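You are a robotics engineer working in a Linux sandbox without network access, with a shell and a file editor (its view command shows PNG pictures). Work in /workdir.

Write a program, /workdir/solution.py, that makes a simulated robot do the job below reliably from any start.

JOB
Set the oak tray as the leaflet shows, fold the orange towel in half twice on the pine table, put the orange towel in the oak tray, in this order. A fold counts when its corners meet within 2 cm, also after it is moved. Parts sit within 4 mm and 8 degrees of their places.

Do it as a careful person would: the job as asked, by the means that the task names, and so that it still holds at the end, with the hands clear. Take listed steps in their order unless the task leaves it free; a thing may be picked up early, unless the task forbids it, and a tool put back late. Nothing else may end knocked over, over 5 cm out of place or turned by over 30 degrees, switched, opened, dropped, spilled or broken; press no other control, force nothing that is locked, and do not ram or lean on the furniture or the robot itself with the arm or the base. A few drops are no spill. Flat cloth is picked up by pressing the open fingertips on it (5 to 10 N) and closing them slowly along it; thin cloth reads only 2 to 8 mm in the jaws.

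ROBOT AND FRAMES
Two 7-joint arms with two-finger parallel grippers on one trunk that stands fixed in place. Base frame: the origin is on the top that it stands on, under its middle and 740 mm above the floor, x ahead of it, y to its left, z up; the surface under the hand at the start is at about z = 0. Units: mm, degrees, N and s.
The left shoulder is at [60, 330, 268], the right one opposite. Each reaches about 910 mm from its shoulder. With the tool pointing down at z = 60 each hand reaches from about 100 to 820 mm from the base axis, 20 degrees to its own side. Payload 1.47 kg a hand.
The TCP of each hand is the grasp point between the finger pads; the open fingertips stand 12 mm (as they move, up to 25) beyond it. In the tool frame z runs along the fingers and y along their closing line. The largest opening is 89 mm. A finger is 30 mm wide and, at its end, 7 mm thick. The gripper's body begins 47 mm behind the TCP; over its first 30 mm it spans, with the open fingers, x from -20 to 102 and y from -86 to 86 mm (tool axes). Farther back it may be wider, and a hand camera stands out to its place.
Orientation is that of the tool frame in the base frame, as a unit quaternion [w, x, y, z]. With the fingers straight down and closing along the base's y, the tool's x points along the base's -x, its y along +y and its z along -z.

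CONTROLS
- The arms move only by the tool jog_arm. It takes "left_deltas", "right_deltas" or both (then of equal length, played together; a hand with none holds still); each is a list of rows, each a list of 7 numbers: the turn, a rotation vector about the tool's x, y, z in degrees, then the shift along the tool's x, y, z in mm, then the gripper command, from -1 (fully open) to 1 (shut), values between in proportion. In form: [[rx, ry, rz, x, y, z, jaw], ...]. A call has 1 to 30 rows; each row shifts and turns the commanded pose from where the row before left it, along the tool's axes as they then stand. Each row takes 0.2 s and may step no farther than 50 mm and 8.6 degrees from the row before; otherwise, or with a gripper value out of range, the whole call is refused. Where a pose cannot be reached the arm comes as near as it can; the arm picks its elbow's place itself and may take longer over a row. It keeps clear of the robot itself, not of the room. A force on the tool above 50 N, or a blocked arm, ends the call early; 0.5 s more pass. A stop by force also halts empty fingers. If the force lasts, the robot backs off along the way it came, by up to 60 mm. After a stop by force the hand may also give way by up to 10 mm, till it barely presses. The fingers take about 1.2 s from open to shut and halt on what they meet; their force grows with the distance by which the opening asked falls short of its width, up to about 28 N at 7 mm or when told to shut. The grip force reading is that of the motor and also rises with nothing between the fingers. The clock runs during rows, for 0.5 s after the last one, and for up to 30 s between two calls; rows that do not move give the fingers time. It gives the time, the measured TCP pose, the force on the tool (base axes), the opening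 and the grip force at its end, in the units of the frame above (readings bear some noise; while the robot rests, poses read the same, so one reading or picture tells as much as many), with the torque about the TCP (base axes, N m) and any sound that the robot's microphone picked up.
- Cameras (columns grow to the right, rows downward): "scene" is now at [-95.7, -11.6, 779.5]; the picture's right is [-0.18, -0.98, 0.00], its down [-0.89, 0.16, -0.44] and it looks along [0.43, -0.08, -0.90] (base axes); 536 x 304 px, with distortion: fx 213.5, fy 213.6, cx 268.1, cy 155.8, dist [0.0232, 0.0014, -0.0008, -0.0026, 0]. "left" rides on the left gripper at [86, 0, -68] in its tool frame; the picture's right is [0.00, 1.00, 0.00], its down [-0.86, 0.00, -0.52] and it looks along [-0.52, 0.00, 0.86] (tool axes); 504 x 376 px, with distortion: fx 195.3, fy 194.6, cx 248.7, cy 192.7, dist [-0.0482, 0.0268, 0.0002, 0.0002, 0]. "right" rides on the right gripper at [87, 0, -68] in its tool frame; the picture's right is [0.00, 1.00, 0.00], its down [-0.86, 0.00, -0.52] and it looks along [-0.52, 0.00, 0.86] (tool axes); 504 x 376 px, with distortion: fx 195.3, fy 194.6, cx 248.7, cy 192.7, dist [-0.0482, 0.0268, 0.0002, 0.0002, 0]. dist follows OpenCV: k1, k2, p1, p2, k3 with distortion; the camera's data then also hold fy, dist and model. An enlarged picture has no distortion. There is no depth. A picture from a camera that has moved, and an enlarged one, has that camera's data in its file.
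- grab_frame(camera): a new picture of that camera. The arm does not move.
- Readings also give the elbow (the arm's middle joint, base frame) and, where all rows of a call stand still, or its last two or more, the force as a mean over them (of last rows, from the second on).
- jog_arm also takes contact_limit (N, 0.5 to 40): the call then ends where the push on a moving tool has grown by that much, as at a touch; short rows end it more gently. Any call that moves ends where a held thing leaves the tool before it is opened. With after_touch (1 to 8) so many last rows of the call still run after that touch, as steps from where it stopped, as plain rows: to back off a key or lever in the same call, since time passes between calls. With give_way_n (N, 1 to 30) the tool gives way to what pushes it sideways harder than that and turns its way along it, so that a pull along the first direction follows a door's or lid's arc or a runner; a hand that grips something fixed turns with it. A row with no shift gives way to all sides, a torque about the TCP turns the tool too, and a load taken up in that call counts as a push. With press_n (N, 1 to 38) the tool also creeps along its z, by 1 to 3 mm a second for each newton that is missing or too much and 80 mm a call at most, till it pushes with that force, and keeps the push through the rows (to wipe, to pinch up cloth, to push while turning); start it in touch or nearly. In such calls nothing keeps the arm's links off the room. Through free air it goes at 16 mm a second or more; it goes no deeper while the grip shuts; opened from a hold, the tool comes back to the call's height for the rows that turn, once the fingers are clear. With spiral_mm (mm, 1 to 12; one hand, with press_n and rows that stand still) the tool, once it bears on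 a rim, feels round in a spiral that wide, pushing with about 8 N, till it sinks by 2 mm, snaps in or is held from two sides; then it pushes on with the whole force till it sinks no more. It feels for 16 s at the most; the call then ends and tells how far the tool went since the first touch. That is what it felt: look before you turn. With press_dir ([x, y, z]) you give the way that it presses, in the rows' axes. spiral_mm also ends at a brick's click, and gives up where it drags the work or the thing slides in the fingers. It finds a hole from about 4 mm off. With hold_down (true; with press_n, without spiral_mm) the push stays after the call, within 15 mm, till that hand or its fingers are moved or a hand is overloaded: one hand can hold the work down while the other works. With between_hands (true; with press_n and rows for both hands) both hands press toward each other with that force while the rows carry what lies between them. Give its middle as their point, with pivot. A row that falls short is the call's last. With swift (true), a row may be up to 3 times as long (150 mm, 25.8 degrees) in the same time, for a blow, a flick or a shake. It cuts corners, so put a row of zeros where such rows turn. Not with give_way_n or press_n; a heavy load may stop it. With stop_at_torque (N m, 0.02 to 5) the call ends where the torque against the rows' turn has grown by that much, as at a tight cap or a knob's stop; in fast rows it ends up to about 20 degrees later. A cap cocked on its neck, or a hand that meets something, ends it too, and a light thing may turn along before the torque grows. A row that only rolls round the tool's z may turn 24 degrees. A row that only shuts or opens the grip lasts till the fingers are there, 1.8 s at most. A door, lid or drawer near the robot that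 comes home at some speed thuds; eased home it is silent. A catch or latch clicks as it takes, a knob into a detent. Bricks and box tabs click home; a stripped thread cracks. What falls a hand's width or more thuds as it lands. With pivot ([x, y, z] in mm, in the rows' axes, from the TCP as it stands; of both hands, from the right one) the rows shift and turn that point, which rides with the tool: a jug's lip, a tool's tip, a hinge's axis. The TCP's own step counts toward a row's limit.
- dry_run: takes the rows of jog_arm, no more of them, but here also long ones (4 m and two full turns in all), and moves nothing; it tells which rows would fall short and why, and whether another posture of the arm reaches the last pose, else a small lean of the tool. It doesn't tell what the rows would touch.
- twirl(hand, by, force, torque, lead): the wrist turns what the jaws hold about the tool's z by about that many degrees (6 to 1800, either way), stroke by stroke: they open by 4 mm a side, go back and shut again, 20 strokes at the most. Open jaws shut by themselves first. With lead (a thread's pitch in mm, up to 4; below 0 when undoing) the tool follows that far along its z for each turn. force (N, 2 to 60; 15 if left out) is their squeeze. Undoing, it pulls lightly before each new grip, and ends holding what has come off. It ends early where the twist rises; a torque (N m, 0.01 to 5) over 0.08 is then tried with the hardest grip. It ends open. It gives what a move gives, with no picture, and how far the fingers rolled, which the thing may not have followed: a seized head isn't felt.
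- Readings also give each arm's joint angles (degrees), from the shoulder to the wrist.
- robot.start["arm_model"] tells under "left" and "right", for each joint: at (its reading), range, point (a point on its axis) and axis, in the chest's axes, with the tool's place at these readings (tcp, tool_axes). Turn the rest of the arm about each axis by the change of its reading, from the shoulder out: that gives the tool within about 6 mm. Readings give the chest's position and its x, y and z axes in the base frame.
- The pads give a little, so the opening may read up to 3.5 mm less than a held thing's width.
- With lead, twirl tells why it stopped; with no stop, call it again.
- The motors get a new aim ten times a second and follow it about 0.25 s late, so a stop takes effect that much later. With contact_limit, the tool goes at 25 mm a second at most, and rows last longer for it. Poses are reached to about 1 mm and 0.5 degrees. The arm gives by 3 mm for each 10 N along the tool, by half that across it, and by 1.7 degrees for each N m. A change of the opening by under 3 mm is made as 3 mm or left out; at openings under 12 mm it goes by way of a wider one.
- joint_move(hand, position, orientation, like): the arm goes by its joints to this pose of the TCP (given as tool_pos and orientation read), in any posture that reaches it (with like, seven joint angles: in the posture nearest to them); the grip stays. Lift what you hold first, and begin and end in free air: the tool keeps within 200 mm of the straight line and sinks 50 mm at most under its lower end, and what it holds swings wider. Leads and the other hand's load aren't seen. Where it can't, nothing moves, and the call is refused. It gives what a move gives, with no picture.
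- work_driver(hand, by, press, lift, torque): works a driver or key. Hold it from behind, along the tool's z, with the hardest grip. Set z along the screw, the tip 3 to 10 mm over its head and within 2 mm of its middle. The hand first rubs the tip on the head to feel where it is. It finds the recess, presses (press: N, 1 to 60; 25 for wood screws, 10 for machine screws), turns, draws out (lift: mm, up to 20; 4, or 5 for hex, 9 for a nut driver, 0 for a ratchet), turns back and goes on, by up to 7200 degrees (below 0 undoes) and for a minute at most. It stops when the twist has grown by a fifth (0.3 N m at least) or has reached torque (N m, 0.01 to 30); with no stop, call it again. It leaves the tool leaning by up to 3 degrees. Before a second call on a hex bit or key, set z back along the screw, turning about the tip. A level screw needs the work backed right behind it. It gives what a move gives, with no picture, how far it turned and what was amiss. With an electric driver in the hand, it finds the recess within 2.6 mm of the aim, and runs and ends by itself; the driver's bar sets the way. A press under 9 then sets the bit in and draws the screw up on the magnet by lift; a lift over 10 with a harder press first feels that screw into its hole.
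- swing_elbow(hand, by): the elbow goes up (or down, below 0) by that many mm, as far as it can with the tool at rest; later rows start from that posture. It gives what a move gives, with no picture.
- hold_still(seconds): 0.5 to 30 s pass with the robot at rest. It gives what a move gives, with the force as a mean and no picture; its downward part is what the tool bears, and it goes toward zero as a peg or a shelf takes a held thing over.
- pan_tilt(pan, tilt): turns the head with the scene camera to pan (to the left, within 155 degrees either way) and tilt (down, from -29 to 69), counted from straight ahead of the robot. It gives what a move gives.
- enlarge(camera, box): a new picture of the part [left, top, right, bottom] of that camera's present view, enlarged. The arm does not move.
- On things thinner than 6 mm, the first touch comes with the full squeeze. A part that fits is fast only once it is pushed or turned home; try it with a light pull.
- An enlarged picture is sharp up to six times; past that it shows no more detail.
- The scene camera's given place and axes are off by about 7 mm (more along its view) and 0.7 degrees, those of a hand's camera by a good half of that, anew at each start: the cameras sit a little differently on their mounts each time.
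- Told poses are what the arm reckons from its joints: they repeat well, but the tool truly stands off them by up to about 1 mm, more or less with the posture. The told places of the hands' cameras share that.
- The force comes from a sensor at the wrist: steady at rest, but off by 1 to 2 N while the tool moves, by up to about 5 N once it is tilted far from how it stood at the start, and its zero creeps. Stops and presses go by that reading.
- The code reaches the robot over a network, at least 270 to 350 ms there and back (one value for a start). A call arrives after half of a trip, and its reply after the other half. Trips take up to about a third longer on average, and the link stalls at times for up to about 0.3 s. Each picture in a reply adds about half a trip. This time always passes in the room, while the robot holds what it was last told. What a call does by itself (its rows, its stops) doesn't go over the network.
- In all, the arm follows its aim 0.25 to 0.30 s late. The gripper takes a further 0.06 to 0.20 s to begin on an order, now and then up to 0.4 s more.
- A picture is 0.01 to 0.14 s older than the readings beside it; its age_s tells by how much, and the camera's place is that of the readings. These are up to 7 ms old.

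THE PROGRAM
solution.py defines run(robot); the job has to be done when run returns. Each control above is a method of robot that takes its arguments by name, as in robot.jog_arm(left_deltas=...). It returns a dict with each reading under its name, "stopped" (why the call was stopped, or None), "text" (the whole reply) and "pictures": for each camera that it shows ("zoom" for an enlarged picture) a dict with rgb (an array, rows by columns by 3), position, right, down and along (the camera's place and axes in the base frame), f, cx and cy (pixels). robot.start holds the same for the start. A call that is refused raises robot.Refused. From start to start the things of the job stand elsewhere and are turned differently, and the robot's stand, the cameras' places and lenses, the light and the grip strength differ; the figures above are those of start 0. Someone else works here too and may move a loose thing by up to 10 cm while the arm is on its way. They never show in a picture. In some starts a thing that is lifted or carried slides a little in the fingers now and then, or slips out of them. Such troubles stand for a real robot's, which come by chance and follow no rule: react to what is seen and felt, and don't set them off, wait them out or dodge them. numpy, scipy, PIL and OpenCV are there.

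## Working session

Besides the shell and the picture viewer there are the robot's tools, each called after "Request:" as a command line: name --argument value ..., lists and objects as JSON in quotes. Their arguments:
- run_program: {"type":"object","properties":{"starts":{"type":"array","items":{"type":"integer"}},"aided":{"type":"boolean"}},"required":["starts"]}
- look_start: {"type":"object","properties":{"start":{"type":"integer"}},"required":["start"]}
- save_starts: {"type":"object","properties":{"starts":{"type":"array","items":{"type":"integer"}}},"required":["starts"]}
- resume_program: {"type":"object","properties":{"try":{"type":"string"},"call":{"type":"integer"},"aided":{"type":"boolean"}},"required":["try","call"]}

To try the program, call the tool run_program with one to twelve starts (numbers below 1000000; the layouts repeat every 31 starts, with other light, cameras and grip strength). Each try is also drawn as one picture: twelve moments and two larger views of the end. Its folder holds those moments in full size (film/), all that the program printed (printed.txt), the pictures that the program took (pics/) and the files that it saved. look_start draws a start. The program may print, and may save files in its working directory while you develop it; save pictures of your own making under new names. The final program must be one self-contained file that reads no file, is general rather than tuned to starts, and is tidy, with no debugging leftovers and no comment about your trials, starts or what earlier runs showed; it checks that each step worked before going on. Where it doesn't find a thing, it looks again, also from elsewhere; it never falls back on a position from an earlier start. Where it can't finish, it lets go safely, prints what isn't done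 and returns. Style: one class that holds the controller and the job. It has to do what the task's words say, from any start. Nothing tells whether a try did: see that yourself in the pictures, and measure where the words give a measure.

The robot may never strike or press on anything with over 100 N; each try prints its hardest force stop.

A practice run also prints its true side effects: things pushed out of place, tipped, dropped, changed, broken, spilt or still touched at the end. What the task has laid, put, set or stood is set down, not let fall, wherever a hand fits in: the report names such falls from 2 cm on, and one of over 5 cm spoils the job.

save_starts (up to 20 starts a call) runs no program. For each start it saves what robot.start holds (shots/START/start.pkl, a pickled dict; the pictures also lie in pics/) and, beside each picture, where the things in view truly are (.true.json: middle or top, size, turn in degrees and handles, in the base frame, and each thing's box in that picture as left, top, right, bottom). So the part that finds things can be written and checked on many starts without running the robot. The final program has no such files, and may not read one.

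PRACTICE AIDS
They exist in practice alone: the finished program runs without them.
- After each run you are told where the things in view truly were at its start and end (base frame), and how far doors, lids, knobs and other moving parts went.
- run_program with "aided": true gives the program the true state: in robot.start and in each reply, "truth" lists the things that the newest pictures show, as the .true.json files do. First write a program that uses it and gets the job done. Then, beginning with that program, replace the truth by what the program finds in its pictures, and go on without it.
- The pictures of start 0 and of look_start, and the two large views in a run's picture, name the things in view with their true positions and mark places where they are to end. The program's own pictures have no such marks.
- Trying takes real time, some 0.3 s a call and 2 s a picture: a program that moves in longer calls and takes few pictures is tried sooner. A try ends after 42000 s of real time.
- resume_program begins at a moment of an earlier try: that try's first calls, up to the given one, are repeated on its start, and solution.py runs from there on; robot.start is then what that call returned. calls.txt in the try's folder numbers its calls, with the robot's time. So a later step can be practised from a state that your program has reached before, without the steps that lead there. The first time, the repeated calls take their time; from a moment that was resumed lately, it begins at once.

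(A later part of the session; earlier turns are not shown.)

```bash
cd /workdir && wc -l src/*.py && cat dev/mk.sh dev/m_f.py dev/r.sh
```

```text
  159 src/0_geometry.py
  333 src/1_vision.py
  102 src/2_cloth.py
   90 src/3_arm.py
  320 src/4_control.py
  241 src/5_tray.py
  402 src/6_towel.py
   32 src/7_job.py
    5 src/9_main.py
 1684 total
#!/bin/bash
# mk.sh MAIN [RUN N] : dev build = src + trace + main (+ the job's state at my call number N of RUN, for boot())
cd /workdir; rm -f tmp/v.png; cat src/[0-8]*.py dev/trace.py dev/$1.py > solution.py
python3 - $2 $3 >> solution.py <<'P'
import sys,pickle,zlib,base64
st=None
if len(sys.argv)>2:
    f=open(f'runs/{sys.argv[1]}/states.pkl','rb')
    while True:
        try: n,s=pickle.load(f)
        except EOFError: break
        if n>int(sys.argv[2]): break
    st=base64.b64encode(zlib.compress(pickle.dumps(s)))
print('_STATE=',st)
P
python3 -m py_compile solution.py
_S['max']=8; _S['cap']=105
def fine(j,tag,*more):
    k=_corners()[_S.get('order',[0,1,2,3])]
    if tag=='fold1': say('RESULT',tag,(k[1]-k[0])[:2].round(),(k[3]-k[2])[:2].round(),'over',k[:,0].round()-740,*more)
    else: d=max(norm((a-b)[:2]) for a in k for b in k); say('RESULT',tag,int(d),(k-k[0])[1:,:2].round().astype(int),'3D',max(norm(a-b) for a in k for b in k),*more); return d
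def _flat(r,j):
    k=_corners(); far=np.argsort(k[:,0])[2:].tolist(); _S['order']=sorted(range(4),key=lambda i:(k[i,1]>k[:,1].mean(),i in far)); say('FLAT')
_wrap(Job,'spread',_flat)
_wrap(Job,'set_tray',lambda r,j:say('CLEARED',j.edge,j.lane()))
_wrap(Job,'fold_lengthwise',lambda r,j,o:fine(j,'fold1',(_corners()[_S['order']][:,1]-r[[1,1,0,0],1]).round()))
_wrap(Job,'see_packet',lambda r,j,e:fine(j,'fold2',(r-e)[:2]))
_wrap(Job,'see_bay',lambda r,j:fine(j,'end',2*r.frame(90)[1],r.area/100))
_wrap(Job,'take_corners',lambda r,j,h,*a:(j.look(h),h=='right' and fine(j,'gripped',j.width(h))))
@guarded
def run(robot):
    j = Job(robot); u=j.work(); j.look('scene'); say('RESULT','undone',str(u))
#!/bin/bash
# r.sh RUN : compact results of a full batch
cd /workdir; for d in runs/$1_start*; do echo "== ${d#*_}: $(grep "CLEARED\|RESULT\|SETBACK\|CRASH\|DEV STOP\|REFUS\|left the tool\|leant" $d/say.txt | sed 's/SETBACK the /!/; s/RESULT //; s/\.0\b//g; s/towel.s next corner does not lie on top/flap/; s/TEXT jog_arm.*left the tool.*/SLIP/' | cut -c1-${2:-100} | tr '\n' ';')"; done
```

```bash
cd /workdir && cat src/0_geometry.py src/1_vision.py
```

```text
"""Sets the oak tray as the leaflet shows, folds the orange towel twice and lays it in the tray.

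Lengths are mm, angles degrees. A pose is a pair (position, axes) in the base frame.
"""
import contextlib
import itertools

import cv2
import numpy as np
from scipy.ndimage import gaussian_filter1d, minimum_filter1d
from scipy.optimize import least_squares
from scipy.signal import correlate
from scipy.spatial import KDTree
from scipy.spatial.transform import Rotation

SHOULDER = {"left": np.array([60.0, 330.0, 268.0]), "right": np.array([60.0, -330.0, 268.0])}
SIDE = {"left": -1, "right": 1}
FULL_OPEN = 88.8
TOWEL = 395, 275
AHEAD, LEFT, UP = np.eye(3)


class Setback(Exception):
    """A step did not work; it may be tried again."""


# ---------------------------------------------------------------- geometry

def other(hand):
    return "left" if hand == "right" else "right"


def rot(vector):
    return Rotation.from_rotvec(vector, degrees=True).as_matrix()


def rotvec(matrix):
    return Rotation.from_matrix(matrix).as_rotvec(degrees=True)


def norm(v):
    return np.linalg.norm(v, axis=-1)


def unit(v):
    return np.asarray(v, float) / np.maximum(norm(v), 1e-9)[..., None]


def bearing(v):
    return float(np.degrees(np.arctan2(v[1], v[0])))


def toward(angle):
    return np.array([np.cos(np.radians(angle)), np.sin(np.radians(angle)), 0.0])


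def angle_between(a, b):
    return np.degrees(np.arccos(np.clip((unit(a) * unit(b)).sum(-1), -1, 1)))


def swing(a, b):
    """The shortest rotation vector that takes direction a to b."""
    return unit(np.cross(a, b)) * angle_between(a, b)


def wrap(angle, period=360):
    return (angle + period / 2) % period - period / 2


def at(p, z):
    return np.array([p[0], p[1], z], float)


def placed(pose, points):
    return pose[0] + np.asarray(points, float) @ pose[1].T


def within(pose, points):
    return (np.asarray(points, float) - pose[0]) @ pose[1]


def compose(outer, inner):
    return placed(outer, inner[0]), outer[1] @ inner[1]


def inverse(pose):
    return -pose[0] @ pose[1], pose[1].T


def raised(pose, by):
    return pose[0] + by * UP, pose[1]


def attitude(heading, lean=0.0, lean_to=0.0):
    """Tool axes with the camera side at `heading` and the fingers leaning from straight down toward `lean_to`."""
    return rot(np.cross(toward(lean_to), UP) * lean) @ rot(UP * heading) @ np.diag([1.0, -1.0, -1.0])


def carrying(along, lean):
    """Tool axes that hold the folded towel by its corners, its short edge at `along` and its diagonal downward."""
    return rot(toward(along + 25) * lean) @ attitude(along + 25, 33, along + 25)


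def outstretched(rise, lean, heading=0.0):
    """Tool axes with the fingers leaning to the left and then raised toward the front."""
    return rot(UP * heading) @ rot(LEFT * -rise) @ attitude(0, lean, 90)


def split(axes):
    """The heading of tool axes and their lean as a rotation vector."""
    lean = swing(-UP, axes[:, 2])
    return bearing(rot(-lean) @ axes[:, 0]), lean


def tip_length(width):
    """How far the fingertips stand beyond the TCP at this opening."""
    return float(np.interp(width, [0, 20, 30, 40, 50, 70, FULL_OPEN], [24.5, 25.1, 24.8, 24.1, 22.7, 18.6, 12.1]))


def spot(point, axes, z):
    """The pose that puts the shut fingertips over `point`, their lowest edge at height z."""
    return at(point, z + 10 * abs(axes[2, 0]) + 4 * abs(axes[2, 1])) - 25 * axes[:, 2], axes


def ring(z, x, y=None, corner=None):
    """A circle of radius x, or a rounded rectangle with half sides x and y, at height z."""
    y, corner = (x, x) if y is None else (y, corner)
    angles = np.radians(np.arange(5, 360, 10))
    c, s = np.cos(angles), np.sin(angles)
    return np.c_[np.sign(c) * (x - corner) + corner * c, np.sign(s) * (y - corner) + corner * s, np.full(36, z)]


def along_loop(loop, count):
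    """Evenly spaced points round a closed polygon, and its direction at each."""
    sides = np.roll(loop, -1, 0) - loop
    ends = np.cumsum(norm(sides))
    marks = (np.arange(count) + 0.5) * ends[-1] / count
    i = np.searchsorted(ends, marks)
    return loop[i] + sides[i] - unit(sides[i]) * (ends[i] - marks)[:, None], unit(sides[i])


def hand_pieces(width):
    """Convex pieces of the fingers and the gripper's body, in tool axes."""
    tip, half = tip_length(width), width / 2
    pad = [(x, half + y, tip - back) for back, wide, thick in ((0, 10, 7), (30, 15, 14))
           for x in (-wide, wide) for y in (0, thick)]
    link = pad[4:] + [(x, y, -47) for x in (-17, 17) for y in (0.7 * half, 0.5 * half + 64)]
    body = list(itertools.product((-20, 40), (-60, 60), (-47, -77)))
    return [np.array(piece) * [1, side, 1] for piece in (pad, link) for side in (1, -1)] + [np.array(body, float)]


def hand_cloud(width):
    """Points spread through the fingers, the gripper's body, the camera and the wrist, in tool axes."""
    rest = [((40, 102), (-22, 22), (-47, -95)), ((-42, 42), (-42, 42), (-105, -200))]
    pieces = hand_pieces(width) + [np.array(list(itertools.product(*spans))) for spans in rest]
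    return np.concatenate([np.linspace(a, b, 4) for piece in pieces for a, b in itertools.combinations(piece, 2)])


SIDEWAYS = attitude(80, 75, 80)


# ---------------------------------------------------------------- the things of the job

class Shape:
    """A rigid thing: convex pieces, its colour as a streak in chroma, the ways it can lie, and rims of hollows."""

    def __init__(self, pieces, colour, stances, rims=(), round_=False, hollow=True):
        self.pieces, self.points = pieces, np.concatenate(pieces)
        self.colour, self.rims, self.round = colour, rims, round_
        self.stances, self.hollow = stances, hollow

    def rest_height(self, axes):
        return -(self.points @ axes[2]).min()

    def distance(self, pose, points):
        """How far points are from the thing's bounding cylinder or box; below zero inside."""
        low, high = self.points.min(0), self.points.max(0)
        local = within(pose, points) - (low + high) / 2
        beyond = abs(local) - (high - low) / 2
        if self.round:
            beyond = np.stack([norm(local[..., :2]) - high[0], beyond[..., 2]], -1)
        return norm(np.maximum(beyond, 0)) + np.minimum(beyond.max(-1), 0)

    def outline(self, pose, eye, count):
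        """Points on the visible edges, their outward normals across the line of sight, and which are rims."""
        look = unit(pose[0] - eye)
        across = np.linalg.svd(look[None])[2][1:]

        def flat(points):
            return np.float32((points - eye) @ across.T / ((points - eye) @ look)[:, None])

        pieces = [placed(pose, piece) for piece in self.pieces]
        hulls = [piece[cv2.convexHull(flat(piece), returnPoints=False)[:, 0]] for piece in pieces]
        loops = hulls + [placed(pose, rim) for rim in self.rims if look @ pose[1][:, 2] < -0.2]
        lengths = [norm(np.roll(loop, 1, 0) - loop).sum() for loop in loops]
        found = []
        for i, loop in enumerate(loops):
            points, tangents = along_loop(loop, max(8, round(count * lengths[i] / sum(lengths))))
            normals = unit(np.cross(tangents, points - eye))
            normals *= np.sign((normals * (points - points.mean(0))).sum())
            for point, normal, q in zip(points, normals, flat(points).tolist()):
                if i >= len(hulls) or all(cv2.pointPolygonTest(flat(h), q, False) < 0 for h in hulls if h is not loop):
                    found.append((point, normal, i >= len(hulls)))
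        return [np.array(column) for column in zip(*found)]


def stack(*rings):
    return np.concatenate([ring(*r) for r in rings])


def box(*spans):
    return np.array(list(itertools.product(*spans)), float)


def turned(step, span=360, tipped=(0, 0, 0)):
    return [rot(UP * yaw) @ rot(tipped) for yaw in range(0, span, step)]


def bottle(colour):
    body, cap = stack((-36, 13), (-34, 14.5), (16.5, 14.5), (22, 9.5)), stack((23, 11.2), (34.5, 11.2), (36, 9.5))
    return Shape([body, cap], colour, turned(360) + turned(20, tipped=90 * LEFT), round_=True)


WELLS = {"yellow": (92, 107, 15.7), "pink": (92, 68, 15.7), "teal": (92, 29, 15.7), "crock": (92, -20, 24),
         "dish": (92, -92.5, 28, 39, 0.1)}
TRAY_FLOOR, WELL_TOP, TRAY_RIM, BAY_MIDDLE = 6, 18, 24, (-37, 0, 0)
WHITE = [(-0.01, -0.02), (0.05, 0.08), 0.05]
SHAPES = {
    "yellow": bottle([(0.03, 0.5), (0.2, 1.0), 0.06]),
    "pink": bottle([(0.12, -0.02), (0.42, 0.06), 0.07]),
    "teal": bottle([(-0.3, 0.02), (-0.7, 0.05), 0.09]),
    "crock": Shape([stack((-23, 21), (-13, 22.5), (12, 22.5), (23, 20))], [(-0.15, -0.18), (0.25, -0.4), 0.09],
                   turned(360) + turned(30, tipped=90 * LEFT), [ring(22, 15.5)], round_=True),
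    "cork": Shape([stack((-2.5, 19), (8, 19), (10.5, 17)), stack((-10.5, 14), (-2.5, 15))],
                  [(0.15, 0.38), (0.35, 0.66), 0.05], turned(360), [ring(9, 18.2)], round_=True, hollow=False),
    "dish": Shape([stack((-12, 25.5, 36, 7.5), (11, 27, 38, 8), (12, 26, 37, 7))], WHITE, turned(12, 180),
                  [ring(12, 23, 34, 3)]),
    "soap": Shape([stack((-11, 14, 25, 3), (-6, 17, 28, 6.5), (6, 17, 28, 6.5), (11, 14, 25, 3))],
                  [(-0.03, 0.3), (-0.06, 0.7), 0.05], turned(15, 180) + turned(15, 180, 90 * LEFT)),
    "tray": Shape([box((-135, 53), (-140, 140), (0, TRAY_RIM)), box((53, 135), (-140, 140), (0, WELL_TOP))],
                  [(0.18, 0.33), (0.36, 0.52), 0.07], turned(3),
                  [ring(WELL_TOP, *well[2:]) + at(well, 0) for well in WELLS.values()]
                  + [np.array([(x, y * side, z) for side in (1, -1)
                               for x, y, z in ((53, 131, WELL_TOP), (53, 131, TRAY_RIM), (-126, 131, TRAY_RIM))[::side]])]),
    "board": Shape([box((-42.5, 42.5), (-220, 220), (0, 8))], [(0.22, 0.2), (0.42, 0.42), 0.05], turned(2, 180)),
    "leaflet": Shape([np.r_[box([94], (-210, 210), [2]), box([-51], (-210, 210), [265])]], WHITE,
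                     [rot(UP * yaw) for yaw in range(-12, 13, 2)]),
}
PITCH = 4
GRID = np.stack(np.meshgrid(np.arange(100, 780, PITCH), np.arange(-660, 600, PITCH), 0.0, indexing="ij"), -1)[:, :, 0]
PARTS = ("yellow", "pink", "teal", "crock", "cork", "dish", "soap")
BRIGHT_PARTS = ("yellow", "pink", "teal", "crock", "soap")


# ---------------------------------------------------------------- vision

class View:
    """A picture with its camera, corrected by the camera's offset on its mount."""

    def __init__(self, picture, mount, hidden=()):
        self.told = np.array(picture["position"]), np.c_[picture["right"], picture["down"], picture["along"]]
        self.focal = np.array([picture["f"], picture.get("fy", picture["f"])])
        self.middle = np.array([picture["cx"], picture["cy"]])
        self.dist = np.array(picture.get("dist", np.zeros(5)), float)
        self.rgb = np.ascontiguousarray(picture["rgb"])
        self.lab = cv2.cvtColor(cv2.GaussianBlur(np.float32(self.rgb) / 255, (0, 0), 0.6), cv2.COLOR_RGB2Lab)
        self.lab[..., 0] *= 0.7
        self.chroma = -np.diff(np.log(np.float32(self.rgb) + 8))
        self.likenesses = {}
        self.remount(mount)
        self.clear = np.ones(self.rgb.shape[:2], np.uint8)
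        for piece in hidden:
            self.hide(piece)

    def remount(self, mount):
        self.pose = compose(self.told, (mount[:3], rot(mount[3:])))

    def hide(self, piece):
        """Marks what a convex piece covers as not seen."""
        piece = piece[within(self.pose, piece)[:, 2] > 5]
        if len(piece) > 2:
            hull = cv2.convexHull(np.int32(self.project(piece)))
            cv2.fillConvexPoly(self.clear, hull, 0)
            cv2.polylines(self.clear, [hull], True, 0, int(self.focal[0] / 20))

    def project(self, points):
        local = within(self.pose, points)
        x, y = np.moveaxis(np.clip(local[..., :2] / np.maximum(local[..., 2:], 1), -2, 2), -1, 0)
        k1, k2, p1, p2, k3 = self.dist
        r2 = x * x + y * y
        gain = 1 + r2 * (k1 + r2 * (k2 + r2 * k3)) + 2 * (p1 * y + p2 * x)
        return np.stack([x * gain + p2 * r2, y * gain + p1 * r2], -1) * self.focal + self.middle

    def sight(self, pixels):
        """Unit lines of sight in the camera's axes."""
        matrix = np.r_[np.c_[np.diag(self.focal), self.middle], [UP]]
        flat = cv2.undistortPoints(np.float64(pixels).reshape(-1, 1, 2), matrix, self.dist)[:, 0]
        return unit(np.c_[flat, np.ones(len(flat))])

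    def likeness(self, colour):
        key = str(colour)
        if key not in self.likenesses:
            offset, streak = self.chroma - np.float32(colour[0]), np.float32(colour[1]) - np.float32(colour[0])
            off = norm(offset - np.clip(offset @ streak / (streak @ streak), 0, 1)[..., None] * streak)
            self.likenesses[key] = np.float32(1 / (1 + (off / colour[2] / 1.3) ** 4))
        return self.likenesses[key]

    def redness(self):
        """Red over green, allowing for the way the camera bleaches bright colours."""
        red, green, _ = cv2.split(cv2.GaussianBlur(np.float32(self.rgb), (0, 0), 0.6))
        return np.log((red + 20) / (green + 20)) / (1 - (red / 310) ** 2)


def sample(image, pixels):
    return cv2.remap(image, np.float32(pixels), None, cv2.INTER_LINEAR)


def calibrate(views):
    """The mount offset of a hand camera that makes matched features of its views agree."""
    sift = cv2.SIFT_create(1500, contrastThreshold=0.015, enable_precise_upscale=True)
    features, pairs = [], []
    for view in views:
        keys, codes = sift.detectAndCompute(cv2.cvtColor(view.rgb, cv2.COLOR_RGB2GRAY), view.clear)
        features.append((view.told, view.sight([key.pt for key in keys]), codes))
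    for (first, a, a_codes), (second, b, b_codes) in itertools.combinations(features, 2):
        good = [m for m, n in cv2.BFMatcher().knnMatch(a_codes, b_codes, k=2) if m.distance < 0.8 * n.distance]
        if good and norm(first[0] - second[0]) > 40:
            pairs.append((first, second, a[[m.queryIdx for m in good]], b[[m.trainIdx for m in good]]))

    def misses(mount):
        out, turn = [], rot(mount[3:])
        for first, second, a, b in pairs:
            a, b = a @ (first[1] @ turn).T, b @ (second[1] @ turn).T
            base = placed(first, mount[:3]) - placed(second, mount[:3])
            out.append((np.cross(base, a) * b).sum(1) / np.hypot(norm(np.cross(base, a)), norm(np.cross(base, b))))
        return np.concatenate(out) * views[0].focal[0]

    mount = np.zeros(6)
    for gate, scale in ((10, 2), (3, 0.5), (1.2, 0.3)):
        kept = abs(misses(mount)) < gate
        mount = least_squares(lambda m: np.r_[misses(m)[kept], m[:3] / 13, m[3:] / 1.3], mount,
                              loss="cauchy", f_scale=scale).x
    return mount


def agreement(shape, views, pose, shifts, turns, slack, count):
    """How well the shape's edges match the views, from 0 to 1, for each of many small changes of a pose."""
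    total, weight = 0, 0
    for view in views:
        points, normals, rim = shape.outline(pose, view.pose[0], count)
        outward = view.project(points + normals) - view.project(points)
        pixels = view.project(pose[0] + shifts[:, None] + (points - pose[0]) @ turns.transpose(0, 2, 1))
        inner, outer = pixels - max(slack, 2.5) * outward, pixels + max(slack, 2.5) * outward
        step = sample(view.lab, pixels + slack * outward) - sample(view.lab, pixels - slack * outward)
        like = view.likeness(shape.colour)
        inside, outside = sample(like, inner), sample(like, outer)
        contrast = np.where(rim, np.maximum(step[..., 0] * (1 if shape.hollow else -1), 0), norm(step))
        colour = np.where(rim, 0.3 + 0.7 * outside, (0.3 + 0.7 * inside) * (1 - 0.6 * outside))
        seen = sample(view.clear, inner) & sample(view.clear, outer)
        total = total + (seen * colour * contrast / (contrast + 6)).mean(1)
        weight = weight + seen.mean(1)
    return total / np.maximum(weight, (0.7 if shape.points.max() < 50 else 0.3) * min(len(views), 3))


def refine(shape, views, pose, shift, turn, frame=np.eye(3), rounds=12):
    """Anneals a pose within the given spreads along and about the axes of `frame`; gives its score and itself."""
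    random, count = np.random.default_rng(0), 90 + 30 * len(shape.rims)
    for scale in np.geomspace(1, 0.1, rounds):
        steps = random.normal(size=(160, 6)) * scale * np.r_[shift, turn]
        shifts, turns = steps[:, :3] @ frame.T, steps[:, 3:] @ frame.T
        if shape.round:
            turns -= np.outer(turns @ pose[1][:, 2], pose[1][:, 2])
        scores = agreement(shape, views, pose, shifts, rot(turns), max(0.7, scale * max(shift)), count)
        best = np.argsort(-scores)[:8]
        pose = pose[0] + shifts[best].mean(0), rot(turns[best].mean(0)) @ pose[1]
    return agreement(shape, views, pose, np.zeros((1, 3)), np.eye(3)[None], 1.5, count)[0], pose


def settle(name, views, pose, spread):
    """Refines a pose that may be about `spread` mm off; gives its score and itself."""
    shape = SHAPES[name]
    if name not in PARTS:
        return refine(shape, views, pose, [spread, spread, 3 * (name == "tray")], [0, 0, spread / 3])
    lying = abs(pose[1][2, 2]) < 0.5
    level = rot(swing(pose[1][:, 2], at(pose[1][:, 2], 0) if lying else UP)) @ pose[1]
    flat = refine(shape, views, (pose[0], level), [spread] * 3, [0, 0, 2 * spread])
    tilted = refine(shape, views, flat[1], [2] * 3, [8] * 3)
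    return tilted if tilted[0] > flat[0] + 0.04 else flat


def colour_vote(colour, views, points):
    """The share of the views that show the colour at each point."""
    pixels = [view.project(points) for view in views]
    seen = [sample(view.clear, px) for view, px in zip(views, pixels)]
    likes = [sample(view.likeness(colour), px) for view, px in zip(views, pixels)]
    return np.float32((np.array(likes) * seen).sum(0) / (np.sum(seen, 0) + 0.5))


def blur(image, spread):
    return cv2.GaussianBlur(image, (0, 0), spread)


def expanse(colour, views):
    """The spots of the grid in or beside a patch of the colour that is larger than any of the parts."""
    _, labels, stats, _ = cv2.connectedComponentsWithStats(np.uint8(colour_vote(colour, views, GRID + 20 * UP) > 0.45))
    return cv2.dilate(np.uint8((stats[labels, cv2.CC_STAT_AREA] * PITCH ** 2 > 9000) & (labels > 0)), None, iterations=4)


def part_guesses(shape, views):
    """For each way a small part can lie: the height of its middle, and how much each spot looks like a blob of it."""
    votes = {}
    for axes in shape.stances:
        height = round(shape.rest_height(axes) + 5)
        if height not in votes:
            vote = colour_vote(shape.colour, views, GRID + height * UP)
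            votes[height] = blur(vote, 2) - 0.7 * blur(vote, 8)
        yield axes, height, votes[height]


def edge_guesses(shape, views):
    """For each turn of a large thing: how well its low edges line up with those seen, at each spot."""
    points, normals, _ = shape.outline((np.zeros(3), np.eye(3)), 1e4 * UP, 500)
    points, normals = points[points[:, 2] < 30], normals[points[:, 2] < 30]
    edges, seen = 0, 0.5
    for view in views:
        pixels = view.project(GRID + np.median(points[:, 2]) * UP)
        clear = cv2.erode(sample(view.clear, pixels), None)
        dx, dy = np.gradient(sample(blur(view.lab, 1), pixels), axis=(0, 1))
        doubled = ((dx + 1j * dy) ** 2).sum(-1)
        edges, seen = edges + clear * doubled / (abs(doubled) + 6), seen + clear
    for axes in shape.stances:
        template = np.zeros((131, 131), complex)
        cells = np.int32(np.round(points @ axes[:2].T / PITCH)) + 65
        np.add.at(template, tuple(cells.T), (normals @ axes[:2].T @ [1, 1j]) ** 2)
        yield axes, 0, correlate(edges / seen, template, "same").real


def search(name, views, allowed):
    """The best match of a thing among the allowed spots of the grid: its score and pose."""
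    shape, small = SHAPES[name], name in PARTS
    too_large = expanse(shape.colour, views) * (name in BRIGHT_PARTS)
    guesses, found = [], []
    for axes, height, vote in (part_guesses if small else edge_guesses)(shape, views):
        vote = (vote * (1 - 0.7 * too_large))[allowed]
        best = np.argsort(-vote)[:400 if small else 60]
        guesses.append((vote[best[0]], GRID[allowed][best] + height * UP, axes))

    def merit(score, pose):
        afloat = abs(pose[0][2] - shape.rest_height(pose[1]) - 25) > 33
        return score - 0.2 * afloat - 0.2 * too_large.flat[norm(GRID - at(pose[0], 0)).argmin()]

    for _, spots, axes in sorted(guesses, key=lambda guess: -guess[0])[:24]:
        while len(spots):
            near = norm(spots - spots[0]) < 60
            scores = agreement(shape, views, (spots[0], axes), spots[near] - spots[0], np.eye(3)[None], 3,
                               32 if small else 100)
            pose = spots[near][scores.argmax()], axes
            found.append((merit(scores.max(), pose), pose))
            spots = spots[~near]
    shortlist = []
    for _, pose in sorted(found, key=lambda match: -match[0]):
        if len(shortlist) < 6 and sum(norm(pose[0] - listed[0]) < 40 for listed in shortlist) < (2 if small else 3):
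            shortlist.append(pose)
    best = max((settle(name, views, pose, 4) for pose in shortlist), key=lambda match: merit(*match))
    return merit(*best), best[1]


def locate(name, views, expected, allowed):
    """The match of a thing at its expected pose, unless there is a clearly better one nearby."""
    score, pose = settle(name, views, expected, 4)
    if score < 0.55:
        nearby = search(name, views, allowed & (norm(GRID - at(expected[0], 0)) < 110))
        if nearby[0] > score + 0.08 * (score > 0.3):
            return nearby
    return score, pose


def fit_wells(view, pose, wells, height_free):
    """The tray's pose that lays the rims of these wells on the steps in brightness of one view."""
    loops = [along_loop(ring(WELL_TOP, *well[2:]) + at(well, 0), 3 * round(well[2])) for well in wells]
    points, tangents = map(np.concatenate, zip(*loops))
    normals, spread = np.cross(tangents, UP), np.array([3, 3, 3 * height_free, 0.5])
    random, best, middle = np.random.default_rng(0), np.zeros(4), points.mean(0)
    for scale in np.geomspace(1, 0.06, 16):
        trials = best + random.normal(size=(300, 4)) * scale * spread
        sides = [view.project(placed(pose, (points - middle + side * max(0.8, 2 * scale) * normals)
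                                     @ rot(np.outer(-trials[:, 3], UP)) + middle + trials[:, None, :3])) for side in (1, -1)]
        step = sample(view.lab, sides[0])[..., 0] - sample(view.lab, sides[1])[..., 0]
        scores = (sample(view.clear, sides[0]) * sample(view.clear, sides[1]) * step / (abs(step) + 8)).sum(1)
        best = trials[np.argsort(-scores)[:12]].mean(0)
    turn = rot(UP * best[3])
    return compose(pose, (best[:3] + middle - turn @ middle, turn))
```

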